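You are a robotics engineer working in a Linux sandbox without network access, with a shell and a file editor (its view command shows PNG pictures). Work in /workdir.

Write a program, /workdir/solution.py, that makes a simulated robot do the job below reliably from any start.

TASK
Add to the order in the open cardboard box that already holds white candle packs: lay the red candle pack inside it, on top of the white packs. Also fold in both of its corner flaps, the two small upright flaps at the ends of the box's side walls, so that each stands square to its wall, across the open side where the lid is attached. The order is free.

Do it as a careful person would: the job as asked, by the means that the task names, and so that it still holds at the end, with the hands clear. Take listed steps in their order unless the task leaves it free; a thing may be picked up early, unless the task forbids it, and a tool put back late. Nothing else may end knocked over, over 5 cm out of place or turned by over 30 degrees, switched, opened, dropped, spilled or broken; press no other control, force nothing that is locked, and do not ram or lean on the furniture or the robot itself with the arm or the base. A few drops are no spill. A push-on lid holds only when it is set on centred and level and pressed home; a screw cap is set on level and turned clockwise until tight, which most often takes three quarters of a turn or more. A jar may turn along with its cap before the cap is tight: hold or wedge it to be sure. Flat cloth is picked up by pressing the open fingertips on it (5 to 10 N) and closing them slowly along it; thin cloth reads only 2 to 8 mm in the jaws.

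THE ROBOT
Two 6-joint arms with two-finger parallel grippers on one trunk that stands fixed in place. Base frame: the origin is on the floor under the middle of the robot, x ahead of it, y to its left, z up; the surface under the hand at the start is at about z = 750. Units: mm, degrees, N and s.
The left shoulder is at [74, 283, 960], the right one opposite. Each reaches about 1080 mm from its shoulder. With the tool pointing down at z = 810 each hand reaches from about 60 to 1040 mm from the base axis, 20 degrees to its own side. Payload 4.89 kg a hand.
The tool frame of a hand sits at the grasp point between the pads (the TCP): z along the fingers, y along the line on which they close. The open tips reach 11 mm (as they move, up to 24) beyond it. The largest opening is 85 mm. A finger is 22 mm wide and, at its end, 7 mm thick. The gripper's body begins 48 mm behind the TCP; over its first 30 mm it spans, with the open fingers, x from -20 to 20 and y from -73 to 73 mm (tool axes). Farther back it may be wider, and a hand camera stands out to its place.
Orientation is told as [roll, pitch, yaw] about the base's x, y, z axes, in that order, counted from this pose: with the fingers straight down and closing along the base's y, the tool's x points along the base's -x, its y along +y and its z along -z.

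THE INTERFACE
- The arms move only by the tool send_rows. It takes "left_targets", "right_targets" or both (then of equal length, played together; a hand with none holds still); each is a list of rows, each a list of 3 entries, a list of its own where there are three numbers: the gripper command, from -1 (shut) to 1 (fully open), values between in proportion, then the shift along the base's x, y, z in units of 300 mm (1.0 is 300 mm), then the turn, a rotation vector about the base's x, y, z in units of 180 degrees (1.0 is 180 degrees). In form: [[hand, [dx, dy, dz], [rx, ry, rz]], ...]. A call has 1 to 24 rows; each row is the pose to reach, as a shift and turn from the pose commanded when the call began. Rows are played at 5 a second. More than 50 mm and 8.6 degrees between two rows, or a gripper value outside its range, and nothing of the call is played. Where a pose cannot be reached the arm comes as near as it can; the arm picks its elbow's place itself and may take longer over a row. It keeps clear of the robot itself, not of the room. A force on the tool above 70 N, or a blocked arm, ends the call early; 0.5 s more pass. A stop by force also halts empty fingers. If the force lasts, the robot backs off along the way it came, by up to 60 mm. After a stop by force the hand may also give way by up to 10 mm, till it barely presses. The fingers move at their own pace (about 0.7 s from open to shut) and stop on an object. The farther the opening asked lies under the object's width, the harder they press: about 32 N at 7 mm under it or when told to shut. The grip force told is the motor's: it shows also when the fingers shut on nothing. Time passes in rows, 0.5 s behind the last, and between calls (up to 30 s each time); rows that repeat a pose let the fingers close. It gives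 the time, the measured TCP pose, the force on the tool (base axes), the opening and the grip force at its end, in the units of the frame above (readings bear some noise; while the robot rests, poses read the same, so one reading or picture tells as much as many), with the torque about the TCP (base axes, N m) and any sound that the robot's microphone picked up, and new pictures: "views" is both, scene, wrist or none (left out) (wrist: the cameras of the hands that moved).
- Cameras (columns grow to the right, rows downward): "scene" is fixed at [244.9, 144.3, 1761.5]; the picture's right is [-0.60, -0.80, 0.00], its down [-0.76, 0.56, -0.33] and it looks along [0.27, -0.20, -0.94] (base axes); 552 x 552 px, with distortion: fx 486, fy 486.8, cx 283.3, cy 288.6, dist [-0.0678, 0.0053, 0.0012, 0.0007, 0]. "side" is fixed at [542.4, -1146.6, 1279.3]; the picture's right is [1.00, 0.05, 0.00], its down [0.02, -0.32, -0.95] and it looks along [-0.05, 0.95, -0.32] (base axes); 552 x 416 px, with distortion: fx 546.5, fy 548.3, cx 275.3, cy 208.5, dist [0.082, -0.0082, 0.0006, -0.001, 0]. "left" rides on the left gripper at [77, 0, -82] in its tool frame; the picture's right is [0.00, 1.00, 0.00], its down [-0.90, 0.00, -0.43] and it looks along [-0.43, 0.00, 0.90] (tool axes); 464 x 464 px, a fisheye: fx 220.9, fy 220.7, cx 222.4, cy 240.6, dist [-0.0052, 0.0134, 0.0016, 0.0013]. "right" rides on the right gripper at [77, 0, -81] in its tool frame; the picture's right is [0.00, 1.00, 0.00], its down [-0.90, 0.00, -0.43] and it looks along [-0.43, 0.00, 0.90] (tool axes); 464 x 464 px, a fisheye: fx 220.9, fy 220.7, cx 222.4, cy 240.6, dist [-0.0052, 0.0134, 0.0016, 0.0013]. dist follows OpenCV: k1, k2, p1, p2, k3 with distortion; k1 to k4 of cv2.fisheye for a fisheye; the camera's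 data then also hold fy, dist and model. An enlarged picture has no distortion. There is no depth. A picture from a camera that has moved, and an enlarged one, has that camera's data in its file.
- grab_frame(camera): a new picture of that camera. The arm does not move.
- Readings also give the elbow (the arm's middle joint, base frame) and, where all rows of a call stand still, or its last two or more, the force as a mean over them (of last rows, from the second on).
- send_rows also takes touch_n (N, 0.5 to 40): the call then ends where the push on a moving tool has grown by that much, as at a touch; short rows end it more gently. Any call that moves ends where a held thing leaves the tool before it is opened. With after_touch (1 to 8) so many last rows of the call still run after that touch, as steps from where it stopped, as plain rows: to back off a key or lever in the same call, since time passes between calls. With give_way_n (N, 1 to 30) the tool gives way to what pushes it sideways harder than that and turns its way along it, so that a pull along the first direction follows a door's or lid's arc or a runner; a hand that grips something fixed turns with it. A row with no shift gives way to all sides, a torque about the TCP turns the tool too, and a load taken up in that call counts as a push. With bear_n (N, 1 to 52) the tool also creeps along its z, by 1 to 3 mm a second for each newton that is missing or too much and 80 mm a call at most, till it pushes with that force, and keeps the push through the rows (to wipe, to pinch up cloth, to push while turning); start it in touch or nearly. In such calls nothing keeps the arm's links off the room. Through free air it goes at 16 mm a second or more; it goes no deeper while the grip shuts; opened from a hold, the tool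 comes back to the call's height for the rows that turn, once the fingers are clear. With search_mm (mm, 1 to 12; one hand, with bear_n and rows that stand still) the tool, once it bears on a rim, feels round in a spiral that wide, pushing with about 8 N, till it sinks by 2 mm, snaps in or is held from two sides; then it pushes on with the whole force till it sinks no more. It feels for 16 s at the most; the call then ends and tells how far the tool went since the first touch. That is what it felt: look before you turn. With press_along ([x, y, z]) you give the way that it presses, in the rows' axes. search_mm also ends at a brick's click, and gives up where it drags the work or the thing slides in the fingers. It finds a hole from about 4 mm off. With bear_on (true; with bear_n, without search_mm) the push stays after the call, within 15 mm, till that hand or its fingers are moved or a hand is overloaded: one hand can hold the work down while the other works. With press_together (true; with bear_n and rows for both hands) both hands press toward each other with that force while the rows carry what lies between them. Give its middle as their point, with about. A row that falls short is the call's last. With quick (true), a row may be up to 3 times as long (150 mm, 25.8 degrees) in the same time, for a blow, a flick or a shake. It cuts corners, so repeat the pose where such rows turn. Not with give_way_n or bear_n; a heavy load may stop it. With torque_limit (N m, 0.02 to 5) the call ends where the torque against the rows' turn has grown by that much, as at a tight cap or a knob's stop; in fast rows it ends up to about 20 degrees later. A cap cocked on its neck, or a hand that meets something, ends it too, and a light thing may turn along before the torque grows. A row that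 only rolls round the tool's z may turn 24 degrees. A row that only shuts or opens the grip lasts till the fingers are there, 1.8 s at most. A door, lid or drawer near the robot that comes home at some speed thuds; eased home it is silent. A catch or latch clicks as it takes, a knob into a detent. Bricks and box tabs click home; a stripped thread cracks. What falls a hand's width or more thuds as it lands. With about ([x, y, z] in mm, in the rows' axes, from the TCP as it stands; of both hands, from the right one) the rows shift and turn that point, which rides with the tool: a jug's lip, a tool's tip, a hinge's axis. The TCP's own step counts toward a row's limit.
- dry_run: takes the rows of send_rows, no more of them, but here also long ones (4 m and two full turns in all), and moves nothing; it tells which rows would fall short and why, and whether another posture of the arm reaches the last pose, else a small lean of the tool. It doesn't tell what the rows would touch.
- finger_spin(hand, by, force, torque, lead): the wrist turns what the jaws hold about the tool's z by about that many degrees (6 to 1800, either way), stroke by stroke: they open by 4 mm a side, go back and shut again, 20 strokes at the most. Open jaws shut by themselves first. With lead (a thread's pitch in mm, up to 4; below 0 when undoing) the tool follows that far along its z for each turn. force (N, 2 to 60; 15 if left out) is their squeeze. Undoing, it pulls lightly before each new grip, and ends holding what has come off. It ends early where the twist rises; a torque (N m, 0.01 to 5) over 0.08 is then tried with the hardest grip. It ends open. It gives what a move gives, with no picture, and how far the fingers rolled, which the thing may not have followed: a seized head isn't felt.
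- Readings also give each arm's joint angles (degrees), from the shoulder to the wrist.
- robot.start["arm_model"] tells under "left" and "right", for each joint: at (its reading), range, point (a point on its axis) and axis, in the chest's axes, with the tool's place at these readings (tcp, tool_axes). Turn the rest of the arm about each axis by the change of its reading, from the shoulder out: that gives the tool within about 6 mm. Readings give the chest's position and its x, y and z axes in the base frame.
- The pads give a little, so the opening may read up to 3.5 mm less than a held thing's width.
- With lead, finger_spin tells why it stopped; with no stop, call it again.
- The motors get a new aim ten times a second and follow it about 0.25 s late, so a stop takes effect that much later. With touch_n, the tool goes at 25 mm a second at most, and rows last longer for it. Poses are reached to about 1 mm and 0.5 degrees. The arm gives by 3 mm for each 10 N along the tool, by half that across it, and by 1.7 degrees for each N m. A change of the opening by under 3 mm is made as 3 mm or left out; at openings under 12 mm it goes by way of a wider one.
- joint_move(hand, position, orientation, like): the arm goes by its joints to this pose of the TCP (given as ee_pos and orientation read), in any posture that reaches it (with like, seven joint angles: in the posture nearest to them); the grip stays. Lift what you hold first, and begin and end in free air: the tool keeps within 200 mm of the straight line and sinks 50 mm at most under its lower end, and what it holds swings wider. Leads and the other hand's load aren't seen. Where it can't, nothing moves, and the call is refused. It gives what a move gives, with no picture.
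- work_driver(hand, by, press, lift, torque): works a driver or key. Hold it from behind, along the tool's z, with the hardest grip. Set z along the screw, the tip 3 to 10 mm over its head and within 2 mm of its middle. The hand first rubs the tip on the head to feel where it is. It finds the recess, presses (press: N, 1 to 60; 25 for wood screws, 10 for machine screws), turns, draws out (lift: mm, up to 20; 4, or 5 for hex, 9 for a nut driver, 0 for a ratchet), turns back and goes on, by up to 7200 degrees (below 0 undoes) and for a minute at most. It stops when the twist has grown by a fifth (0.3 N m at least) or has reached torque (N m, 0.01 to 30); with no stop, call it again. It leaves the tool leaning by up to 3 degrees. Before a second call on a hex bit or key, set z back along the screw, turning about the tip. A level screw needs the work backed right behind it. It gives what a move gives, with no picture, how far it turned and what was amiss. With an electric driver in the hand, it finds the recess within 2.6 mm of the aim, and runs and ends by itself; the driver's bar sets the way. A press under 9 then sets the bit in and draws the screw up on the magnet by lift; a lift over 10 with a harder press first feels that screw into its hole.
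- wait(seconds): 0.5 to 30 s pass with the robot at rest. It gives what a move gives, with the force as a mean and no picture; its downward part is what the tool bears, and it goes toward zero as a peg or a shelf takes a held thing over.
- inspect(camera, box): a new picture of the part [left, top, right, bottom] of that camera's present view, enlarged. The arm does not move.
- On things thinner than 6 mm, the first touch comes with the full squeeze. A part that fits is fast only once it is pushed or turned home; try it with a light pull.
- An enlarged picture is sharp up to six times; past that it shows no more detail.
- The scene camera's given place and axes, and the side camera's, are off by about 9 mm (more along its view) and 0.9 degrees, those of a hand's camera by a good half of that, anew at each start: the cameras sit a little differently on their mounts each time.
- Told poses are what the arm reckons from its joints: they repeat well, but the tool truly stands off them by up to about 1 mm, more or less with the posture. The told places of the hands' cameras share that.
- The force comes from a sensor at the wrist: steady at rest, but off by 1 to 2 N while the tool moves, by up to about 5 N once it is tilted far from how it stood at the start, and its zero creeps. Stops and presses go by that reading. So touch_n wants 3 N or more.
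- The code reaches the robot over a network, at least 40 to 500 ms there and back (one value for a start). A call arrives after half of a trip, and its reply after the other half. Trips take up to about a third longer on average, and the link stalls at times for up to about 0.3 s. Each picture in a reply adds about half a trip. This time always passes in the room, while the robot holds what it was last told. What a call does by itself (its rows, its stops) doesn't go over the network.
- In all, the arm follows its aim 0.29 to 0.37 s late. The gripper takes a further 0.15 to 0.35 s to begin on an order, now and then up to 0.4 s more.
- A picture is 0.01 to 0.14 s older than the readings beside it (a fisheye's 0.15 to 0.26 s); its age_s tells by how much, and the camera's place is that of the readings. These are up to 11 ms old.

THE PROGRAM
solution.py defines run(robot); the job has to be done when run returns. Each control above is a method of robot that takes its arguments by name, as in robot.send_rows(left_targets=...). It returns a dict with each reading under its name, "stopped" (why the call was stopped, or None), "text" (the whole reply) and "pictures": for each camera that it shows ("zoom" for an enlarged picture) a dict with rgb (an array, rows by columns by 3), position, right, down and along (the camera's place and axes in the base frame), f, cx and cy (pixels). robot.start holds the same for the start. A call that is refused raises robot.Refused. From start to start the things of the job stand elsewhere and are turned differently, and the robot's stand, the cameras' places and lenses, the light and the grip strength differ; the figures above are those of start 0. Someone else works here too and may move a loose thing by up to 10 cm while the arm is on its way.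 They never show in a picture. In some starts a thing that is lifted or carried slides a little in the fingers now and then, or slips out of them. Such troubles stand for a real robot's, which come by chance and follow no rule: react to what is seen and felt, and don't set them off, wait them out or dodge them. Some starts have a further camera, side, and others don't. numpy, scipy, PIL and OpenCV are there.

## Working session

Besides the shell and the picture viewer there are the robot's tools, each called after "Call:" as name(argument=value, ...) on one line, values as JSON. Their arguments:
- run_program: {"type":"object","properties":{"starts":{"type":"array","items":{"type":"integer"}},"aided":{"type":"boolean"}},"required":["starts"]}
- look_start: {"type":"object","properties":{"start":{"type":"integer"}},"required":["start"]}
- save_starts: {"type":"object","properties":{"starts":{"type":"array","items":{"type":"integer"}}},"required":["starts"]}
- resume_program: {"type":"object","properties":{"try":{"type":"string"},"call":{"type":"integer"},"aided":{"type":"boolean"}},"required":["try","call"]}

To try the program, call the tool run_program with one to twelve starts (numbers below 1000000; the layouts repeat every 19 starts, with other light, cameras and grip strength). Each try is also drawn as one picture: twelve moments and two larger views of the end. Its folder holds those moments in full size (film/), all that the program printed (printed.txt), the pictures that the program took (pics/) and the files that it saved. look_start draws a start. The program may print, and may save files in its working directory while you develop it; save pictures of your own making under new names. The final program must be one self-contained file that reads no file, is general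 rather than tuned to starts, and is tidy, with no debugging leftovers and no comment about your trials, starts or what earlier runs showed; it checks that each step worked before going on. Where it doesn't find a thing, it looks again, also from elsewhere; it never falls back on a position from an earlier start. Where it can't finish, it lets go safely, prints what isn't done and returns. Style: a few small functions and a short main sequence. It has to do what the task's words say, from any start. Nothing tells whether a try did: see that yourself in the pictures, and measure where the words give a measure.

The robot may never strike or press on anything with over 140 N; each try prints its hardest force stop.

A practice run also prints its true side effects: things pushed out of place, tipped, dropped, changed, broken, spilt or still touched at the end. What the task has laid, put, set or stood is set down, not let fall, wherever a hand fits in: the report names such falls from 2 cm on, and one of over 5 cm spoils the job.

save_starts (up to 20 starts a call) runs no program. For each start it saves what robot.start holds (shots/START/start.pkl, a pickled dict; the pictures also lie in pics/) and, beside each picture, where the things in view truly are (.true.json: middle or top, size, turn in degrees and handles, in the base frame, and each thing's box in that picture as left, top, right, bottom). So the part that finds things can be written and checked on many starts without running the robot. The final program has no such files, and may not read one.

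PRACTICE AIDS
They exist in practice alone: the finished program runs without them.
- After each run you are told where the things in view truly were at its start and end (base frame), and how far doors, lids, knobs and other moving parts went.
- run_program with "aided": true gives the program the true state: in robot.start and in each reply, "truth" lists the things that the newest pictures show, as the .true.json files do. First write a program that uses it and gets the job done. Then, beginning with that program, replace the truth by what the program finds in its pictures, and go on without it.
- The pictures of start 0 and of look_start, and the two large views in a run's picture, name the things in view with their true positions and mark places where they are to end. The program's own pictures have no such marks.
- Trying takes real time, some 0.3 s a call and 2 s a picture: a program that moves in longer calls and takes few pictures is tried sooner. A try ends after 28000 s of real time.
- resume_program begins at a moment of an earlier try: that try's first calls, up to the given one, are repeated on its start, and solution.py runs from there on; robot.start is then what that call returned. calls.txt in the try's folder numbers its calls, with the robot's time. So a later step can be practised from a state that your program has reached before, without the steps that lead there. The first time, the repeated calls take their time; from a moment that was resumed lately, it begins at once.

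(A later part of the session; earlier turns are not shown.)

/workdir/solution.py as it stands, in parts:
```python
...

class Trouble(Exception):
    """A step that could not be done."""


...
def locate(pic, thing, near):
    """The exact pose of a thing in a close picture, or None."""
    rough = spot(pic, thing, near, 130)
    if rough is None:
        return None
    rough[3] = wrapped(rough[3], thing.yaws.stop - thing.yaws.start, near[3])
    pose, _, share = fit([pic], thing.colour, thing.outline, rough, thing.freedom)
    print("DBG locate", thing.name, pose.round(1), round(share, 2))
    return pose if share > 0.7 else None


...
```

Call:
run_program(starts=[0,1,2,18])

```text
start 0: the program ran to its end; ended at 101 s after 64 calls; force stops 0; side effects: none; picture: runs/010_start0/film.png
truly, at the start (base frame, mm): candle pack middle [444.0, -214.0, 758.0], turned 179.0 degrees; inside of the open box top [769.0, 67.0, 752.0], turned 0.0 degrees; open box right corner flap middle [848.0, 172.0, 786.0], turned to 42.0 degrees (shut 90.0, open 0.0); open box left corner flap middle [684.0, 176.0, 786.0], turned to 30.0 degrees (shut 90.0, open 0.0); candle pack middle [500.0, 0.0, 758.0], turned -90.0 degrees; third blank left front corner flap middle [730.0, -256.0, 755.0], turned to 0.0 degrees (shut 90.0, open 0.0); top blank left front corner flap middle [734.0, -255.0, 757.0], turned to 0.0 degrees (shut 90.0, open 0.0); bottom blank left front corner flap middle [726.0, -256.0, 751.0], turned to 0.0 degrees (shut 90.0, open 0.0); second blank left front corner flap middle [730.0, -253.0, 753.0], turned to 0.0 degrees (shut 90.0, open 0.0); candle pack middle [713.0, 29.0, 760.0], turned 2.0 degrees; open cardboard box middle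 [769.0, 64.0, 785.0], turned 0.0 degrees; open box left side flap middle [637.0, 296.0, 755.0], turned to 7.0 degrees (shut 90.0, open 0.0); top blank locking flap middle [657.0, -393.0, 757.0], turned to -0.0 degrees (shut 90.0, open 0.0); second blank locking flap middle [653.0, -391.0, 753.0], turned to -0.0 degrees (shut 90.0, open 0.0); third blank locking flap middle [655.0, -395.0, 755.0], turned to -0.0 degrees (shut 90.0, open 0.0); bottom blank locking flap middle [651.0, -395.0, 751.0], turned to -0.0 degrees (shut 90.0, open 0.0)
truly, at the end (base frame, mm): candle pack middle [769.0, 67.0, 777.0], turned 91.0 degrees; inside of the open box top [769.0, 67.0, 752.0], turned 0.0 degrees; open box right corner flap middle [837.0, 146.0, 786.0], turned to 89.9 degrees (shut 90.0, open 0.0); open box left corner flap middle [701.0, 146.0, 786.0], turned to 89.6 degrees (shut 90.0, open 0.0); open box left side flap middle [637.0, 296.0, 755.0], turned to 6.9 degrees (shut 90.0, open 0.0)
truly, parts that move: open box right corner flap turns from 90 (shut) to 0 (open) degrees: 42 at the start, 42 to 89.9 on the way, 89.9 at the end; open box left corner flap turns from 90 (shut) to 0 (open) degrees: 30 at the start, 30 to 89.6 on the way, 89.6 at the end; third blank left front corner flap turns from 90 (shut) to 0 (open) degrees: 0 at the start, 0 to 0 on the way, 0 at the end; top blank left front corner flap turns from 90 (shut) to 0 (open) degrees: 0 at the start, 0 to 0 on the way, 0 at the end; bottom blank left front corner flap turns from 90 (shut) to 0 (open) degrees: 0 at the start, 0 to 0 on the way, 0 at the end; second blank left front corner flap turns from 90 (shut) to 0 (open) degrees: 0 at the start, 0 to 0 on the way, 0 at the end; open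 box left side flap turns from 90 (shut) to 0 (open) degrees: 7 at the start, 6.9 to 7 on the way, 6.9 at the end; top blank locking flap turns from 90 (shut) to 0 (open) degrees: -0 at the start, -0 to -0 on the way, -0 at the end
DBG locate open box [7.688e+02 7.420e+01 7.549e+02 7.000e-01 0.000e+00 0.000e+00] 1.0
DBG calib [769.3  66.9 750.    0.    0.    0. ] [ 0.2 -6.8 -8.2 -0.5  0.1 -0.5] 0.92
DBG locate red candle pack [ 4.443e+02 -2.146e+02  7.491e+02 -5.000e-01 -5.000e-01 -2.100e+00] 0.99
DBG locate red candle pack [ 4.445e+02 -2.142e+02  7.496e+02 -4.000e-01 -0.000e+00 -7.000e-01] 0.97
DBG off [-0.4 -0.5 29.8  0.   0.1  0. ]
DBG grip 75.2 18.7
DBG stop stopped in row 16 (left hand): the force on the tool changed by as much as was asked; the commanded pose now lies on the row's line, as far along as the tool got [ 7.690e+02  6.690e+01  7.859e+02 -9.000e+01 -1.000e-01  0.000e+00] [769.3  66.9 776.5 -90.    0.    0. ] 75.2
DBG down [ 7.690e+02  6.690e+01  7.859e+02 -9.000e+01 -1.000e-01  0.000e+00] [769.3  66.9 786.5 -90.    0.    0. ] [0.1, 0.9, 0.1] 75.2
DBG locate open box [769.2  66.9 749.9   0.    0.    0. ] 1.0
DBG locate red candle pack [ 7.687e+02  6.840e+01  7.689e+02 -8.960e+01  1.300e+00 -6.000e-01] 1.0
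DBG locate open box [769.2  67.  750.5   0.    0.    0. ] 1.0
DBG flap -1 90.0 1.0
DBG flap 1 90.0 1.0

start 1: the program ran to its end; ended at 96 s after 65 calls; force stops 0; side effects: none; picture: runs/010_start1/film.png
truly, at the start (base frame, mm): candle pack middle [520.0, -203.0, 758.0], turned 137.0 degrees; inside of the open box top [800.0, 221.0, 752.0], turned 4.0 degrees; open box right corner flap middle [872.0, 330.0, 786.0], turned to 42.0 degrees (shut 90.0, open 0.0); open box left corner flap middle [708.0, 324.0, 786.0], turned to 30.0 degrees (shut 90.0, open 0.0); candle pack middle [500.0, 50.0, 758.0], turned -90.0 degrees; top blank left front corner flap middle [734.0, -205.0, 757.0], turned to 0.0 degrees (shut 90.0, open 0.0); third blank left front corner flap middle [730.0, -206.0, 755.0], turned to 0.0 degrees (shut 90.0, open 0.0); second blank left front corner flap middle [730.0, -203.0, 753.0], turned to 0.0 degrees (shut 90.0, open 0.0); bottom blank left front corner flap middle [726.0, -206.0, 751.0], turned to 0.0 degrees (shut 90.0, open 0.0); open box left side flap middle [654.0, 442.0, 755.0], turned to 7.0 degrees (shut 90.0, open 0.0); top blank locking flap middle [657.0, -343.0, 757.0], turned to -0.0 degrees (shut 90.0, open 0.0); second blank locking flap middle [653.0, -341.0, 753.0], turned to -0.0 degrees (shut 90.0, open 0.0); third blank locking flap middle [655.0, -345.0, 755.0], turned to -0.0 degrees (shut 90.0, open 0.0); bottom blank locking flap middle [651.0, -345.0, 751.0], turned to -0.0 degrees (shut 90.0, open 0.0); top blank rim fold middle [693.0, -343.0, 757.0], turned to -0.0 degrees (shut 90.0, open 0.0); bottom blank rim fold middle [687.0, -344.0, 751.0], turned to -0.0 degrees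 (shut 90.0, open 0.0)
truly, at the end (base frame, mm): candle pack middle [801.0, 220.0, 777.0], turned 94.0 degrees; inside of the open box top [800.0, 221.0, 752.0], turned 4.0 degrees; open box right corner flap middle [863.0, 305.0, 786.0], turned to 89.0 degrees (shut 90.0, open 0.0); open box left corner flap middle [727.0, 295.0, 786.0], turned to 90.3 degrees (shut 90.0, open 0.0); open box left side flap middle [654.0, 442.0, 755.0], turned to 6.9 degrees (shut 90.0, open 0.0); candle pack middle [745.0, 257.0, 760.0], turned 5.0 degrees
truly, parts that move: open box right corner flap turns from 90 (shut) to 0 (open) degrees: 42 at the start, 42 to 89 on the way, 89 at the end; open box left corner flap turns from 90 (shut) to 0 (open) degrees: 30 at the start, 30 to 90.3 on the way, 90.3 at the end; top blank left front corner flap turns from 90 (shut) to 0 (open) degrees: 0 at the start, 0 to 0 on the way, 0 at the end; third blank left front corner flap turns from 90 (shut) to 0 (open) degrees: 0 at the start, 0 to 0 on the way, 0 at the end; second blank left front corner flap turns from 90 (shut) to 0 (open) degrees: 0 at the start, 0 to 0 on the way, 0 at the end; bottom blank left front corner flap turns from 90 (shut) to 0 (open) degrees: 0 at the start, 0 to 0 on the way, 0 at the end; open box left side flap turns from 90 (shut) to 0 (open) degrees: 7 at the start, 6.9 to 7 on the way, 6.9 at the end; top blank locking flap turns from 90 (shut) to 0 (open) degrees: -0 at the start, -0 to -0 on the way, -0 at the end
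DBG locate open box [796.9 221.5 755.    3.    0.    0. ] 1.0
DBG calib [800.8 220.8 750.    3.5   0.    0. ] [-3.3  0.5 -5.4 -0.2 -0.2  0.4] 0.94
DBG locate red candle pack [ 5.199e+02 -2.036e+02  7.500e+02 -4.270e+01 -0.000e+00 -7.000e-01] 0.96
DBG locate red candle pack [ 5.201e+02 -2.034e+02  7.498e+02 -4.290e+01 -1.000e-01 -7.000e-01] 0.99
DBG off [ 0.2 -0.2 29.8  0.2 -0.2  0.1]
DBG grip 75.1 21.4
DBG stop stopped in row 11 (left hand): the force on the tool changed by as much as was asked; the commanded pose now lies on the row's line, as far along as the tool got [ 8.006e+02  2.206e+02  7.921e+02 -8.660e+01  0.000e+00 -1.000e-01] [800.8 220.8 776.5 -86.5   0.    0. ] 75.1
DBG down [ 8.006e+02  2.206e+02  7.921e+02 -8.660e+01  0.000e+00 -1.000e-01] [800.8 220.8 786.5 -86.5   0.    0. ] [-0.3, 0.5, -0.1] 75.1
DBG locate open box [800.7 221.3 749.8   3.7   0.    0. ] 1.0
DBG locate red candle pack [ 8.010e+02  2.208e+02  7.685e+02 -8.650e+01  4.000e-01 -2.000e-01] 0.99
DBG locate open box [800.9 221.3 749.7   3.5   0.    0. ] 1.0
DBG flap -1 90.5 1.0
DBG flap 1 89.5 0.93

start 2: the program ran to its end; ended at 95 s after 65 calls; force stops 0; side effects: none; picture: runs/010_start2/film.png
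truly, at the start (base frame, mm): candle pack middle [657.0, -147.0, 758.0], turned 107.0 degrees; inside of the open box top [799.0, 37.0, 752.0], turned 2.0 degrees; open box right corner flap middle [874.0, 144.0, 786.0], turned to 42.0 degrees (shut 90.0, open 0.0); open box left corner flap middle [710.0, 143.0, 786.0], turned to 30.0 degrees (shut 90.0, open 0.0); open box left side flap middle [659.0, 261.0, 755.0], turned to 7.0 degrees (shut 90.0, open 0.0); open box tuck flap middle [786.0, 381.0, 759.0], turned to 14.0 degrees (shut 90.0, open 0.0); open box lid middle [790.0, 269.0, 751.0], turned to -0.0 degrees (shut 90.0, open 0.0); candle pack middle [550.0, 0.0, 758.0], turned -90.0 degrees; open box back wall middle [795.0, 154.0, 751.0], turned to 0.0 degrees (shut 90.0, open 0.0); third blank left front corner flap middle [780.0, -256.0, 755.0], turned to 0.0 degrees (shut 90.0, open 0.0); top blank left front corner flap middle [784.0, -255.0, 757.0], turned to 0.0 degrees (shut 90.0, open 0.0); bottom blank left front corner flap middle [776.0, -256.0, 751.0], turned to 0.0 degrees (shut 90.0, open 0.0); second blank left front corner flap middle [780.0, -253.0, 753.0], turned to 0.0 degrees (shut 90.0, open 0.0); top blank locking flap middle [707.0, -393.0, 757.0], turned to -0.0 degrees (shut 90.0, open 0.0); second blank locking flap middle [703.0, -391.0, 753.0], turned to -0.0 degrees (shut 90.0, open 0.0); candle pack middle [744.0, 78.0, 760.0], turned 2.0 degrees
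truly, at the end (base frame, mm): candle pack middle [800.0, 37.0, 777.0], turned 93.0 degrees; inside of the open box top [799.0, 37.0, 752.0], turned 2.0 degrees; open box right corner flap middle [864.0, 118.0, 786.0], turned to 89.7 degrees (shut 90.0, open 0.0); open box left corner flap middle [728.0, 114.0, 786.0], turned to 89.3 degrees (shut 90.0, open 0.0); open box left side flap middle [659.0, 261.0, 755.0], turned to 6.9 degrees (shut 90.0, open 0.0); open box tuck flap middle [786.0, 381.0, 759.0], turned to 14.2 degrees (shut 90.0, open 0.0); open box lid middle [790.0, 269.0, 751.0], turned to -0.0 degrees (shut 90.0, open 0.0); open box back wall middle [795.0, 154.0, 751.0], turned to 0.0 degrees (shut 90.0, open 0.0); candle pack middle [745.0, 76.0, 760.0], turned 3.0 degrees
truly, parts that move: open box right corner flap turns from 90 (shut) to 0 (open) degrees: 42 at the start, 42 to 89.7 on the way, 89.7 at the end; open box left corner flap turns from 90 (shut) to 0 (open) degrees: 30 at the start, 30 to 89.3 on the way, 89.3 at the end; open box left side flap turns from 90 (shut) to 0 (open) degrees: 7 at the start, 6.9 to 7 on the way, 6.9 at the end; open box tuck flap turns from 90 (shut) to 0 (open) degrees: 14 at the start, 14 to 14.2 on the way, 14.2 at the end; open box lid turns from 90 (shut) to 0 (open) degrees: -0 at the start, -0 to -0 on the way, -0 at the end; open box back wall turns from 90 (shut) to 0 (open) degrees: 0 at the start, 0 to 0 on the way, 0 at the end; third blank left front corner flap turns from 90 (shut) to 0 (open) degrees: 0 at the start, 0 to 0 on the way, 0 at the end; top blank left front corner flap turns from 90 (shut) to 0 (open) degrees: 0 at the start, 0 to 0 on the way, 0 at the end
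DBG locate open box [799.2  41.9 755.4   2.1   0.    0. ] 1.0
DBG calib [799.9  37.8 750.    2.1   0.    0. ] [-2.2 -1.5 -6.9 -0.1  0.4  0.1] 0.93
DBG locate red candle pack [ 6.575e+02 -1.468e+02  7.493e+02 -7.280e+01  5.000e-01 -9.000e-01] 1.0
DBG locate red candle pack [ 6.578e+02 -1.472e+02  7.498e+02 -7.290e+01  3.000e-01 -4.000e-01] 0.99
DBG off [-0.3  0.3 30.2  0.3 -0.3 -0.2]
DBG grip 75.2 17.3
DBG stop stopped in row 16 (left hand): the force on the tool changed by as much as was asked; the commanded pose now lies on the row's line, as far along as the tool got [800.3  37.5 786.  -87.6   0.    0. ] [799.9  37.8 776.5 -87.9   0.    0. ] 75.2
DBG down [800.3  37.5 786.  -87.6   0.    0. ] [799.9  37.8 786.5 -87.9   0.    0. ] [0.1, 0.1, 0.5] 75.2
DBG locate open box [800.2  37.9 750.    2.    0.    0. ] 1.0
DBG locate red candle pack [ 8.004e+02  3.850e+01  7.683e+02 -8.790e+01  1.000e+00 -5.000e-01] 1.0
DBG locate open box [800.2  38.2 750.    2.1   0.    0. ] 1.0
DBG flap -1 90.1 1.0
DBG flap 1 90.4 1.0

start 18: the program ran to its end; ended at 99 s after 64 calls; force stops 0; side effects: none; picture: runs/010_start18/film.png
truly, at the start (base frame, mm): candle pack middle [422.0, -167.0, 758.0], turned -62.0 degrees; inside of the open box top [836.0, 185.0, 752.0], turned 3.0 degrees; open box right corner flap middle [910.0, 294.0, 786.0], turned to 42.0 degrees (shut 90.0, open 0.0); open box left corner flap middle [746.0, 290.0, 786.0], turned to 30.0 degrees (shut 90.0, open 0.0); candle pack middle [550.0, 50.0, 758.0], turned -90.0 degrees; open box left side flap middle [693.0, 408.0, 755.0], turned to 7.0 degrees (shut 90.0, open 0.0); bottom blank left front corner flap middle [776.0, -206.0, 751.0], turned to 0.0 degrees (shut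 90.0, open 0.0); third blank left front corner flap middle [780.0, -206.0, 755.0], turned to 0.0 degrees (shut 90.0, open 0.0); second blank left front corner flap middle [780.0, -203.0, 753.0], turned to 0.0 degrees (shut 90.0, open 0.0); top blank left front corner flap middle [784.0, -205.0, 757.0], turned to 0.0 degrees (shut 90.0, open 0.0); open box tuck flap middle [819.0, 529.0, 759.0], turned to 14.0 degrees (shut 90.0, open 0.0); candle pack middle [782.0, 144.0, 760.0], turned 5.0 degrees; open box lid middle [825.0, 417.0, 751.0], turned to -0.0 degrees (shut 90.0, open 0.0); open cardboard box middle [836.0, 182.0, 785.0], turned 3.0 degrees; second blank locking flap middle [703.0, -341.0, 753.0], turned to -0.0 degrees (shut 90.0, open 0.0); top blank locking flap middle [707.0, -343.0, 757.0], turned to -0.0 degrees (shut 90.0, open 0.0)
truly, at the end (base frame, mm): candle pack middle [837.0, 184.0, 777.0], turned -87.0 degrees; inside of the open box top [836.0, 185.0, 752.0], turned 3.0 degrees; open box right corner flap middle [900.0, 268.0, 786.0], turned to 89.3 degrees (shut 90.0, open 0.0); open box left corner flap middle [764.0, 261.0, 786.0], turned to 89.7 degrees (shut 90.0, open 0.0); open box left side flap middle [693.0, 408.0, 755.0], turned to 6.9 degrees (shut 90.0, open 0.0); open box tuck flap middle [819.0, 529.0, 759.0], turned to 14.2 degrees (shut 90.0, open 0.0); open box lid middle [825.0, 417.0, 751.0], turned to -0.0 degrees (shut 90.0, open 0.0); open box back wall middle [830.0, 302.0, 751.0], turned to 0.0 degrees (shut 90.0, open 0.0); candle pack middle [781.0, 223.0, 760.0], turned 4.0 degrees
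truly, parts that move: open box right corner flap turns from 90 (shut) to 0 (open) degrees: 42 at the start, 42 to 89.3 on the way, 89.3 at the end; open box left corner flap turns from 90 (shut) to 0 (open) degrees: 30 at the start, 30 to 89.7 on the way, 89.7 at the end; open box left side flap turns from 90 (shut) to 0 (open) degrees: 7 at the start, 6.9 to 7 on the way, 6.9 at the end; bottom blank left front corner flap turns from 90 (shut) to 0 (open) degrees: 0 at the start, 0 to 0 on the way, 0 at the end; third blank left front corner flap turns from 90 (shut) to 0 (open) degrees: 0 at the start, 0 to 0 on the way, 0 at the end; second blank left front corner flap turns from 90 (shut) to 0 (open) degrees: 0 at the start, 0 to 0 on the way, 0 at the end; top blank left front corner flap turns from 90 (shut) to 0 (open) degrees: 0 at the start, 0 to 0 on the way, 0 at the end; open box tuck flap turns from 90 (shut) to 0 (open) degrees: 14 at the start, 14 to 14.2 on the way, 14.2 at the end
DBG locate open box [836.4 183.1 741.    2.9   0.    0. ] 1.0
DBG calib [836.3 185.4 750.    2.7   0.    0. ] [-1.  -0.6  9.2  0.2  0.3 -0.2] 0.94
DBG locate red candle pack [ 4.222e+02 -1.671e+02  7.498e+02 -6.110e+01 -1.000e-01  4.000e-01] 0.98
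DBG locate red candle pack [ 4.226e+02 -1.671e+02  7.503e+02 -6.140e+01 -1.000e-01 -4.000e-01] 0.99
DBG off [-0.1  0.8 29.3  0.4  0.  -0.1]
DBG grip 75.2 21.9
DBG stop stopped in row 16 (left hand): the force on the tool changed by as much as was asked; the commanded pose now lies on the row's line, as far along as the tool got [ 8.363e+02  1.854e+02  7.864e+02 -8.730e+01  0.000e+00 -2.000e-01] [836.3 185.4 776.5 -87.3   0.    0. ] 75.2
DBG down [ 8.363e+02  1.854e+02  7.864e+02 -8.730e+01  0.000e+00 -2.000e-01] [836.3 185.4 786.5 -87.3   0.    0. ] [-0.2, -0.5, 0.3] 75.2
DBG locate open box [836.3 185.9 750.1   2.8   0.    0. ] 1.0
DBG locate red candle pack [ 8.363e+02  1.862e+02  7.691e+02 -8.690e+01  1.600e+00 -4.000e-01] 1.0
DBG locate open box [836.3 185.8 750.2   2.7   0.    0. ] 1.0
DBG flap -1 89.8 1.0
DBG flap 1 89.6 1.0
```

View /workdir/runs/010_start2/film.png

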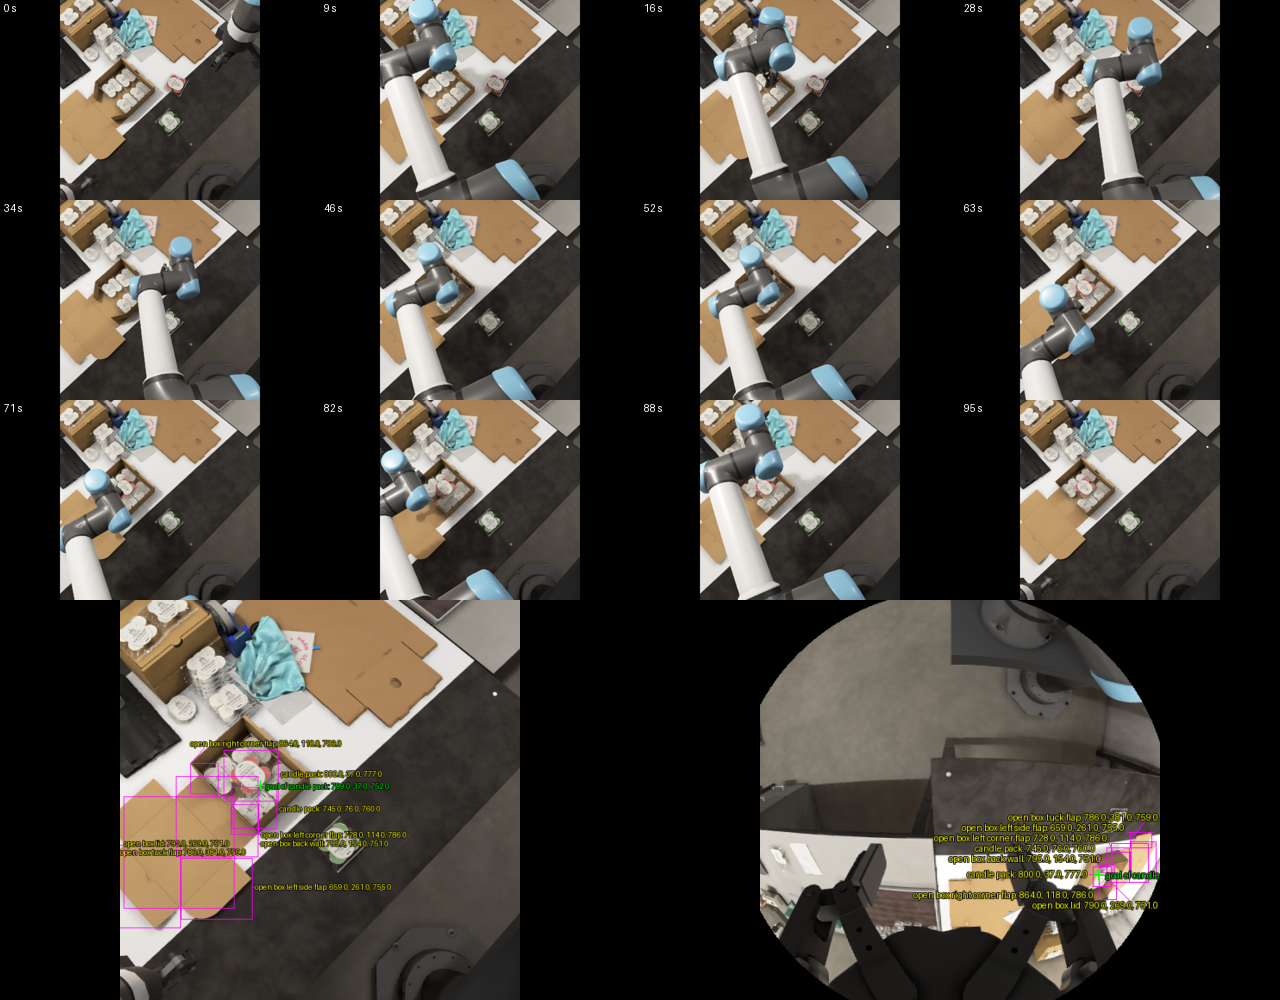

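```bash
cd /workdir; ls runs/010_start2 runs/010_start2/pics runs/010_start2/film; cp solution.py dev/v1.py
```

```text
runs/010_start2:
calls.txt
film
film.png
pics
printed.txt
solution.py

runs/010_start2/film:
00_0s.png
01_9s.png
02_16s.png
03_28s.png
04_34s.png
05_46s.png
06_52s.png
07_63s.png
08_71s.png
09_82s.png
10_88s.png
11_95s.png

runs/010_start2/pics:
000_left.json
000_left.png
000_right.json
000_right.png
000_scene.json
000_scene.png
000_side.json
000_side.png
003_scene.json
003_scene.png
006_left.json
006_left.png
010_left.json
010_left.png
014_left.json
014_left.png
018_left.json
018_left.png
021_left.json
021_left.png
025_left.json
025_left.png
036_left.json
036_left.png
050_left.json
050_left.png
054_left.json
054_left.png
075_left.json
075_left.png
078_left.json
078_left.png
```

```bash
cd /workdir; python - <<'E'
s=open('solution.py').read()
s=s.replace('print("DBG ','dbg("')
s=s.replace('''class Trouble(Exception):''','''np.set_printoptions(suppress=True, linewidth=200)
def dbg(*a):
    print(*[str(x)[:90] for x in a], file=open("dbg.txt", "a"))


class Trouble(Exception):''')
open('solution.py','w').write(s)
E
```

```text
(no output)
```

Call:
run_program(starts=[100,101,102,103,104,105,106,107,108,109,110,111])

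```text
start 100: the program ran to its end; ended at 119 s after 64 calls; force stops 0; side effects: none; picture: runs/011_start100/film.png
truly, at the start (base frame, mm): candle pack middle [509.0, -302.0, 758.0], turned -145.0 degrees; inside of the open box top [819.0, 67.0, 752.0], turned 0.0 degrees; open box right corner flap middle [898.0, 172.0, 786.0], turned to 42.0 degrees (shut 90.0, open 0.0); open box left corner flap middle [734.0, 176.0, 786.0], turned to 30.0 degrees (shut 90.0, open 0.0); open box left side flap middle [687.0, 296.0, 755.0], turned to 7.0 degrees (shut 90.0, open 0.0); candle pack middle [550.0, 0.0, 758.0], turned -90.0 degrees; candle pack middle [763.0, 29.0, 760.0], turned 2.0 degrees; top blank left front corner flap middle [784.0, -255.0, 757.0], turned to 0.0 degrees (shut 90.0, open 0.0); third blank left front corner flap middle [780.0, -256.0, 755.0], turned to 0.0 degrees (shut 90.0, open 0.0); second blank left front corner flap middle [780.0, -253.0, 753.0], turned to 0.0 degrees (shut 90.0, open 0.0); bottom blank left front corner flap middle [776.0, -256.0, 751.0], turned to 0.0 degrees (shut 90.0, open 0.0); open cardboard box middle [819.0, 64.0, 785.0], turned 0.0 degrees; open box lid middle [819.0, 299.0, 751.0], turned to -0.0 degrees (shut 90.0, open 0.0); open box tuck flap middle [819.0, 411.0, 759.0], turned to 14.0 degrees (shut 90.0, open 0.0); candle pack middle [766.0, 110.0, 760.0], turned 0.0 degrees; candle pack middle [861.0, 29.0, 760.0], turned 0.0 degrees
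truly, at the end (base frame, mm): candle pack middle [820.0, 66.0, 777.0], turned -89.0 degrees; inside of the open box top [819.0, 67.0, 752.0], turned 0.0 degrees; open box right corner flap middle [887.0, 146.0, 786.0], turned to 90.0 degrees (shut 90.0, open 0.0); open box left corner flap middle [751.0, 146.0, 786.0], turned to 90.0 degrees (shut 90.0, open 0.0); open box left side flap middle [687.0, 296.0, 755.0], turned to 6.9 degrees (shut 90.0, open 0.0); open box lid middle [819.0, 299.0, 751.0], turned to -0.0 degrees (shut 90.0, open 0.0); open box tuck flap middle [819.0, 411.0, 759.0], turned to 14.2 degrees (shut 90.0, open 0.0); candle pack middle [766.0, 107.0, 760.0], turned 1.0 degrees; open box back wall middle [819.0, 184.0, 751.0], turned to 0.0 degrees (shut 90.0, open 0.0); candle pack middle [550.0, 0.0, 758.0], turned -90.0 degrees; candle pack middle [763.0, 29.0, 760.0], turned 2.0 degrees
truly, parts that move: open box right corner flap turns from 90 (shut) to 0 (open) degrees: 42 at the start, 42 to 90 on the way, 90 at the end; open box left corner flap turns from 90 (shut) to 0 (open) degrees: 30 at the start, 30 to 90 on the way, 90 at the end; open box left side flap turns from 90 (shut) to 0 (open) degrees: 7 at the start, 6.9 to 7 on the way, 6.9 at the end; top blank left front corner flap turns from 90 (shut) to 0 (open) degrees: 0 at the start, 0 to 0 on the way, 0 at the end; third blank left front corner flap turns from 90 (shut) to 0 (open) degrees: 0 at the start, 0 to 0 on the way, 0 at the end; second blank left front corner flap turns from 90 (shut) to 0 (open) degrees: 0 at the start, 0 to 0 on the way, 0 at the end; bottom blank left front corner flap turns from 90 (shut) to 0 (open) degrees: 0 at the start, 0 to 0 on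 the way, 0 at the end; open box lid turns from 90 (shut) to 0 (open) degrees: -0 at the start, -0 to -0 on the way, -0 at the end

start 101: the program ran to its end; ended at 122 s after 81 calls; force stops 0; side effects: none; picture: runs/011_start101/film.png
truly, at the start (base frame, mm): candle pack middle [409.0, -263.0, 758.0], turned -9.0 degrees; inside of the open box top [769.0, 67.0, 752.0], turned 0.0 degrees; open box right corner flap middle [848.0, 172.0, 786.0], turned to 42.0 degrees (shut 90.0, open 0.0); open box left corner flap middle [684.0, 176.0, 786.0], turned to 30.0 degrees (shut 90.0, open 0.0); open box left side flap middle [637.0, 296.0, 755.0], turned to 7.0 degrees (shut 90.0, open 0.0); candle pack middle [500.0, 0.0, 758.0], turned -90.0 degrees; candle pack middle [716.0, 110.0, 760.0], turned 0.0 degrees; open box lid middle [769.0, 299.0, 751.0], turned to -0.0 degrees (shut 90.0, open 0.0); candle pack middle [713.0, 29.0, 760.0], turned 2.0 degrees; open box back wall middle [769.0, 184.0, 751.0], turned to 0.0 degrees (shut 90.0, open 0.0); open cardboard box middle [769.0, 64.0, 785.0], turned 0.0 degrees; open box tuck flap middle [769.0, 411.0, 759.0], turned to 14.0 degrees (shut 90.0, open 0.0); top blank left front corner flap middle [734.0, -255.0, 757.0], turned to 0.0 degrees (shut 90.0, open 0.0); third blank left front corner flap middle [730.0, -256.0, 755.0], turned to 0.0 degrees (shut 90.0, open 0.0); second blank left front corner flap middle [730.0, -253.0, 753.0], turned to 0.0 degrees (shut 90.0, open 0.0); bottom blank left front corner flap middle [726.0, -256.0, 751.0], turned to 0.0 degrees (shut 90.0, open 0.0)
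truly, at the end (base frame, mm): candle pack middle [769.0, 67.0, 777.0], turned -90.0 degrees; inside of the open box top [769.0, 67.0, 752.0], turned 0.0 degrees; open box right corner flap middle [837.0, 147.0, 786.0], turned to 88.3 degrees (shut 90.0, open 0.0); open box left corner flap middle [701.0, 146.0, 786.0], turned to 89.0 degrees (shut 90.0, open 0.0); open box left side flap middle [637.0, 296.0, 755.0], turned to 6.9 degrees (shut 90.0, open 0.0); candle pack middle [716.0, 108.0, 760.0], turned 1.0 degrees; open box lid middle [769.0, 299.0, 751.0], turned to -0.0 degrees (shut 90.0, open 0.0); open box back wall middle [769.0, 184.0, 751.0], turned to 0.0 degrees (shut 90.0, open 0.0); open box tuck flap middle [769.0, 411.0, 759.0], turned to 14.2 degrees (shut 90.0, open 0.0); candle pack middle [500.0, 0.0, 758.0], turned -90.0 degrees; candle pack middle [713.0, 29.0, 760.0], turned 2.0 degrees
truly, parts that move: open box right corner flap turns from 90 (shut) to 0 (open) degrees: 42 at the start, 42 to 88.3 on the way, 88.3 at the end; open box left corner flap turns from 90 (shut) to 0 (open) degrees: 30 at the start, 30 to 89 on the way, 89 at the end; open box left side flap turns from 90 (shut) to 0 (open) degrees: 7 at the start, 6.9 to 7 on the way, 6.9 at the end; open box lid turns from 90 (shut) to 0 (open) degrees: -0 at the start, -0 to -0 on the way, -0 at the end; open box back wall turns from 90 (shut) to 0 (open) degrees: 0 at the start, 0 to 0 on the way, 0 at the end; open box tuck flap turns from 90 (shut) to 0 (open) degrees: 14 at the start, 14 to 14.2 on the way, 14.2 at the end; top blank left front corner flap turns from 90 (shut) to 0 (open) degrees: 0 at the start, 0 to 0 on the way, 0 at the end; third blank left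 front corner flap turns from 90 (shut) to 0 (open) degrees: 0 at the start, 0 to 0 on the way, 0 at the end

start 102: the program ran to its end; ended at 147 s after 82 calls; force stops 0; side effects: none; picture: runs/011_start102/film.png
truly, at the start (base frame, mm): candle pack middle [597.0, -169.0, 758.0], turned 133.0 degrees; inside of the open box top [717.0, 120.0, 752.0], turned 0.0 degrees; open box right corner flap middle [796.0, 225.0, 786.0], turned to 42.0 degrees (shut 90.0, open 0.0); open box left corner flap middle [632.0, 229.0, 786.0], turned to 30.0 degrees (shut 90.0, open 0.0); open box left side flap middle [585.0, 349.0, 755.0], turned to 7.0 degrees (shut 90.0, open 0.0); candle pack middle [450.0, 0.0, 758.0], turned -90.0 degrees; candle pack middle [661.0, 82.0, 760.0], turned 2.0 degrees; open cardboard box middle [717.0, 117.0, 785.0], turned 0.0 degrees; top blank left front corner flap middle [684.0, -255.0, 757.0], turned to 0.0 degrees (shut 90.0, open 0.0); third blank left front corner flap middle [680.0, -256.0, 755.0], turned to 0.0 degrees (shut 90.0, open 0.0); second blank left front corner flap middle [680.0, -253.0, 753.0], turned to 0.0 degrees (shut 90.0, open 0.0); bottom blank left front corner flap middle [676.0, -256.0, 751.0], turned to 0.0 degrees (shut 90.0, open 0.0); open box lid middle [717.0, 352.0, 751.0], turned to -0.0 degrees (shut 90.0, open 0.0); candle pack middle [664.0, 163.0, 760.0], turned 0.0 degrees; open box tuck flap middle [717.0, 464.0, 759.0], turned to 14.0 degrees (shut 90.0, open 0.0); candle pack middle [759.0, 82.0, 760.0], turned 0.0 degrees
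truly, at the end (base frame, mm): candle pack middle [718.0, 119.0, 777.0], turned 91.0 degrees; inside of the open box top [717.0, 120.0, 752.0], turned 0.0 degrees; open box right corner flap middle [785.0, 199.0, 786.0], turned to 89.0 degrees (shut 90.0, open 0.0); open box left corner flap middle [649.0, 199.0, 786.0], turned to 90.4 degrees (shut 90.0, open 0.0); open box left side flap middle [585.0, 349.0, 755.0], turned to 6.8 degrees (shut 90.0, open 0.0); open box lid middle [717.0, 352.0, 751.0], turned to -0.0 degrees (shut 90.0, open 0.0); candle pack middle [664.0, 159.0, 760.0], turned 1.0 degrees; open box tuck flap middle [717.0, 464.0, 759.0], turned to 14.2 degrees (shut 90.0, open 0.0); third blank locking flap middle [605.0, -395.0, 755.0], turned to -0.0 degrees (shut 90.0, open 0.0); top blank locking flap middle [607.0, -393.0, 757.0], turned to -0.0 degrees (shut 90.0, open 0.0); bottom blank locking flap middle [601.0, -395.0, 751.0], turned to -0.0 degrees (shut 90.0, open 0.0); second blank locking flap middle [603.0, -391.0, 753.0], turned to -0.0 degrees (shut 90.0, open 0.0); open box back wall middle [717.0, 237.0, 751.0], turned to 0.0 degrees (shut 90.0, open 0.0); top blank right front corner flap middle [685.0, -531.0, 757.0], turned to -0.0 degrees (shut 90.0, open 0.0); top blank rim fold middle [643.0, -393.0, 757.0], turned to -0.0 degrees (shut 90.0, open 0.0); bottom blank rim fold middle [637.0, -394.0, 751.0], turned to -0.0 degrees (shut 90.0, open 0.0)
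truly, parts that move: open box right corner flap turns from 90 (shut) to 0 (open) degrees: 42 at the start, 42 to 89 on the way, 89 at the end; open box left corner flap turns from 90 (shut) to 0 (open) degrees: 30 at the start, 30 to 90.4 on the way, 90.4 at the end; open box left side flap turns from 90 (shut) to 0 (open) degrees: 7 at the start, 6.8 to 7 on the way, 6.8 at the end; top blank left front corner flap turns from 90 (shut) to 0 (open) degrees: 0 at the start, 0 to 0 on the way, 0 at the end; third blank left front corner flap turns from 90 (shut) to 0 (open) degrees: 0 at the start, 0 to 0 on the way, 0 at the end; second blank left front corner flap turns from 90 (shut) to 0 (open) degrees: 0 at the start, 0 to 0 on the way, 0 at the end; bottom blank left front corner flap turns from 90 (shut) to 0 (open) degrees: 0 at the start, 0 to 0 on the way, 0 at the end; open box lid turns from 90 (shut) to 0 (open) degrees: -0 at the start, -0 to -0 on the way, -0 at the end

start 103: the program ran to its end; ended at 104 s after 65 calls; force stops 0; side effects: none; picture: runs/011_start103/film.png
truly, at the start (base frame, mm): candle pack middle [435.0, -195.0, 758.0], turned 129.0 degrees; inside of the open box top [769.0, 117.0, 752.0], turned 0.0 degrees; open box right corner flap middle [848.0, 222.0, 786.0], turned to 42.0 degrees (shut 90.0, open 0.0); open box left corner flap middle [684.0, 226.0, 786.0], turned to 30.0 degrees (shut 90.0, open 0.0); open box left side flap middle [637.0, 346.0, 755.0], turned to 7.0 degrees (shut 90.0, open 0.0); candle pack middle [500.0, 50.0, 758.0], turned -90.0 degrees; top blank left front corner flap middle [734.0, -205.0, 757.0], turned to 0.0 degrees (shut 90.0, open 0.0); third blank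 left front corner flap middle [730.0, -206.0, 755.0], turned to 0.0 degrees (shut 90.0, open 0.0); second blank left front corner flap middle [730.0, -203.0, 753.0], turned to 0.0 degrees (shut 90.0, open 0.0); bottom blank left front corner flap middle [726.0, -206.0, 751.0], turned to 0.0 degrees (shut 90.0, open 0.0); candle pack middle [713.0, 79.0, 760.0], turned 2.0 degrees; candle pack middle [716.0, 160.0, 760.0], turned 0.0 degrees; open cardboard box middle [769.0, 114.0, 785.0], turned 0.0 degrees; open box lid middle [769.0, 349.0, 751.0], turned to -0.0 degrees (shut 90.0, open 0.0); open box back wall middle [769.0, 234.0, 751.0], turned to 0.0 degrees (shut 90.0, open 0.0); top blank locking flap middle [657.0, -343.0, 757.0], turned to -0.0 degrees (shut 90.0, open 0.0)
truly, at the end (base frame, mm): candle pack middle [770.0, 117.0, 777.0], turned 90.0 degrees; inside of the open box top [769.0, 117.0, 752.0], turned 0.0 degrees; open box right corner flap middle [837.0, 196.0, 786.0], turned to 89.8 degrees (shut 90.0, open 0.0); open box left corner flap middle [701.0, 196.0, 786.0], turned to 89.5 degrees (shut 90.0, open 0.0); open box left side flap middle [637.0, 346.0, 755.0], turned to 6.9 degrees (shut 90.0, open 0.0); candle pack middle [716.0, 157.0, 760.0], turned 1.0 degrees; open box lid middle [769.0, 349.0, 751.0], turned to -0.0 degrees (shut 90.0, open 0.0); open box back wall middle [769.0, 234.0, 751.0], turned to 0.0 degrees (shut 90.0, open 0.0); candle pack middle [500.0, 50.0, 758.0], turned -90.0 degrees; open box tuck flap middle [769.0, 461.0, 759.0], turned to 14.2 degrees (shut 90.0, open 0.0); candle pack middle [713.0, 79.0, 760.0], turned 2.0 degrees
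truly, parts that move: open box right corner flap turns from 90 (shut) to 0 (open) degrees: 42 at the start, 42 to 89.8 on the way, 89.8 at the end; open box left corner flap turns from 90 (shut) to 0 (open) degrees: 30 at the start, 30 to 89.5 on the way, 89.5 at the end; open box left side flap turns from 90 (shut) to 0 (open) degrees: 7 at the start, 6.9 to 7 on the way, 6.9 at the end; top blank left front corner flap turns from 90 (shut) to 0 (open) degrees: 0 at the start, 0 to 0 on the way, 0 at the end; third blank left front corner flap turns from 90 (shut) to 0 (open) degrees: 0 at the start, 0 to 0 on the way, 0 at the end; second blank left front corner flap turns from 90 (shut) to 0 (open) degrees: 0 at the start, 0 to 0 on the way, 0 at the end; bottom blank left front corner flap turns from 90 (shut) to 0 (open) degrees: 0 at the start, 0 to 0 on the way, 0 at the end; open box lid turns from 90 (shut) to 0 (open) degrees: -0 at the start, -0 to -0 on the way, -0 at the end

start 104: the program ran to its end; ended at 133 s after 82 calls; force stops 0; side effects: none; picture: runs/011_start104/film.png
truly, at the start (base frame, mm): candle pack middle [587.0, -224.0, 758.0], turned -107.0 degrees; inside of the open box top [802.0, 146.0, 752.0], turned -1.0 degrees; open box right corner flap middle [884.0, 249.0, 786.0], turned to 42.0 degrees (shut 90.0, open 0.0); open box left corner flap middle [719.0, 257.0, 786.0], turned to 30.0 degrees (shut 90.0, open 0.0); candle pack middle [500.0, 0.0, 758.0], turned -90.0 degrees; third blank left front corner flap middle [730.0, -256.0, 755.0], turned to 0.0 degrees (shut 90.0, open 0.0); top blank left front corner flap middle [734.0, -255.0, 757.0], turned to 0.0 degrees (shut 90.0, open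 0.0); bottom blank left front corner flap middle [726.0, -256.0, 751.0], turned to 0.0 degrees (shut 90.0, open 0.0); second blank left front corner flap middle [730.0, -253.0, 753.0], turned to 0.0 degrees (shut 90.0, open 0.0); open box left side flap middle [675.0, 378.0, 755.0], turned to 7.0 degrees (shut 90.0, open 0.0); top blank locking flap middle [657.0, -393.0, 757.0], turned to -0.0 degrees (shut 90.0, open 0.0); second blank locking flap middle [653.0, -391.0, 753.0], turned to -0.0 degrees (shut 90.0, open 0.0); third blank locking flap middle [655.0, -395.0, 755.0], turned to -0.0 degrees (shut 90.0, open 0.0); bottom blank locking flap middle [651.0, -395.0, 751.0], turned to -0.0 degrees (shut 90.0, open 0.0); top blank rim fold middle [693.0, -393.0, 757.0], turned to -0.0 degrees (shut 90.0, open 0.0); second blank front wall middle [728.0, -391.0, 753.0], turned to 0.0 degrees (shut 90.0, open 0.0)
truly, at the end (base frame, mm): candle pack middle [802.0, 145.0, 777.0], turned -90.0 degrees; inside of the open box top [802.0, 146.0, 752.0], turned -1.0 degrees; open box right corner flap middle [872.0, 224.0, 786.0], turned to 89.5 degrees (shut 90.0, open 0.0); open box left corner flap middle [736.0, 227.0, 786.0], turned to 89.2 degrees (shut 90.0, open 0.0); open box left side flap middle [675.0, 378.0, 755.0], turned to 6.9 degrees (shut 90.0, open 0.0); candle pack middle [750.0, 188.0, 760.0], turned 0.0 degrees; open box lid middle [807.0, 378.0, 751.0], turned to -0.0 degrees (shut 90.0, open 0.0); open box tuck flap middle [809.0, 490.0, 759.0], turned to 14.2 degrees (shut 90.0, open 0.0); open box back wall middle [805.0, 263.0, 751.0], turned to 0.0 degrees (shut 90.0, open 0.0)
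truly, parts that move: open box right corner flap turns from 90 (shut) to 0 (open) degrees: 42 at the start, 42 to 89.5 on the way, 89.5 at the end; open box left corner flap turns from 90 (shut) to 0 (open) degrees: 30 at the start, 30 to 89.2 on the way, 89.2 at the end; third blank left front corner flap turns from 90 (shut) to 0 (open) degrees: 0 at the start, 0 to 0 on the way, 0 at the end; top blank left front corner flap turns from 90 (shut) to 0 (open) degrees: 0 at the start, 0 to 0 on the way, 0 at the end; bottom blank left front corner flap turns from 90 (shut) to 0 (open) degrees: 0 at the start, 0 to 0 on the way, 0 at the end; second blank left front corner flap turns from 90 (shut) to 0 (open) degrees: 0 at the start, 0 to 0 on the way, 0 at the end; open box left side flap turns from 90 (shut) to 0 (open) degrees: 7 at the start, 6.9 to 7 on the way, 6.9 at the end; top blank locking flap turns from 90 (shut) to 0 (open) degrees: -0 at the start, -0 to -0 on the way, -0 at the end

start 105: the program ran to its end; ended at 99 s after 64 calls; force stops 0; side effects: none; picture: runs/011_start105/film.png
truly, at the start (base frame, mm): candle pack middle [580.0, -131.0, 758.0], turned -154.0 degrees; inside of the open box top [747.0, 129.0, 752.0], turned 7.0 degrees; open box right corner flap middle [812.0, 243.0, 786.0], turned to 42.0 degrees (shut 90.0, open 0.0); open box left corner flap middle [649.0, 226.0, 786.0], turned to 30.0 degrees (shut 90.0, open 0.0); candle pack middle [696.0, 84.0, 760.0], turned 9.0 degrees; open cardboard box middle [747.0, 126.0, 785.0], turned 7.0 degrees; top blank left front corner flap middle [684.0, -255.0, 757.0], turned to 0.0 degrees (shut 90.0, open 0.0); third blank left front corner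 flap middle [680.0, -256.0, 755.0], turned to 0.0 degrees (shut 90.0, open 0.0); second blank left front corner flap middle [680.0, -253.0, 753.0], turned to 0.0 degrees (shut 90.0, open 0.0); bottom blank left front corner flap middle [676.0, -256.0, 751.0], turned to 0.0 degrees (shut 90.0, open 0.0); candle pack middle [450.0, 0.0, 758.0], turned -90.0 degrees; candle pack middle [874.0, -48.0, 791.0], turned -91.0 degrees; open box left side flap middle [587.0, 340.0, 755.0], turned to 7.0 degrees (shut 90.0, open 0.0); candle pack middle [875.0, -51.0, 775.0], turned -92.0 degrees; clear wrapper middle [827.0, -162.0, 751.0], its own corners [[758.0, -109.0, 753.0], [752.0, -208.0, 752.0], [902.0, -216.0, 750.0], [907.0, -116.0, 750.0]], 100% lying open; candle pack middle [793.0, 96.0, 760.0], turned 7.0 degrees
truly, at the end (base frame, mm): candle pack middle [748.0, 128.0, 777.0], turned 98.0 degrees; inside of the open box top [747.0, 129.0, 752.0], turned 7.0 degrees; open box right corner flap middle [804.0, 216.0, 786.0], turned to 89.4 degrees (shut 90.0, open 0.0); open box left corner flap middle [670.0, 199.0, 786.0], turned to 88.8 degrees (shut 90.0, open 0.0); open box left side flap middle [587.0, 340.0, 755.0], turned to 6.9 degrees (shut 90.0, open 0.0); open box lid middle [718.0, 360.0, 751.0], turned to -0.0 degrees (shut 90.0, open 0.0); open box tuck flap middle [704.0, 470.0, 759.0], turned to 14.2 degrees (shut 90.0, open 0.0); open box back wall middle [732.0, 245.0, 751.0], turned to 0.0 degrees (shut 90.0, open 0.0); candle pack middle [689.0, 163.0, 760.0], turned 9.0 degrees; third blank locking flap middle [605.0, -395.0, 755.0], turned to -0.0 degrees (shut 90.0, open 0.0); top blank locking flap middle [607.0, -393.0, 757.0], turned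 to -0.0 degrees (shut 90.0, open 0.0); bottom blank locking flap middle [601.0, -395.0, 751.0], turned to -0.0 degrees (shut 90.0, open 0.0); second blank locking flap middle [603.0, -391.0, 753.0], turned to -0.0 degrees (shut 90.0, open 0.0); top blank right front corner flap middle [685.0, -531.0, 757.0], turned to -0.0 degrees (shut 90.0, open 0.0); candle pack middle [792.0, 175.0, 760.0], turned 7.0 degrees; open box right side flap middle [848.0, 373.0, 758.0], turned to 12.9 degrees (shut 90.0, open 0.0)
truly, parts that move: open box right corner flap turns from 90 (shut) to 0 (open) degrees: 42 at the start, 42 to 89.4 on the way, 89.4 at the end; open box left corner flap turns from 90 (shut) to 0 (open) degrees: 30 at the start, 30 to 88.8 on the way, 88.8 at the end; top blank left front corner flap turns from 90 (shut) to 0 (open) degrees: 0 at the start, 0 to 0 on the way, 0 at the end; third blank left front corner flap turns from 90 (shut) to 0 (open) degrees: 0 at the start, 0 to 0 on the way, 0 at the end; second blank left front corner flap turns from 90 (shut) to 0 (open) degrees: 0 at the start, 0 to 0 on the way, 0 at the end; bottom blank left front corner flap turns from 90 (shut) to 0 (open) degrees: 0 at the start, 0 to 0 on the way, 0 at the end; open box left side flap turns from 90 (shut) to 0 (open) degrees: 7 at the start, 6.9 to 7 on the way, 6.9 at the end; open box lid turns from 90 (shut) to 0 (open) degrees: -0 at the start, -0 to -0 on the way, -0 at the end

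start 106: the program ran to its end; ended at 94 s after 65 calls; force stops 0; side effects: none; picture: runs/011_start106/film.png
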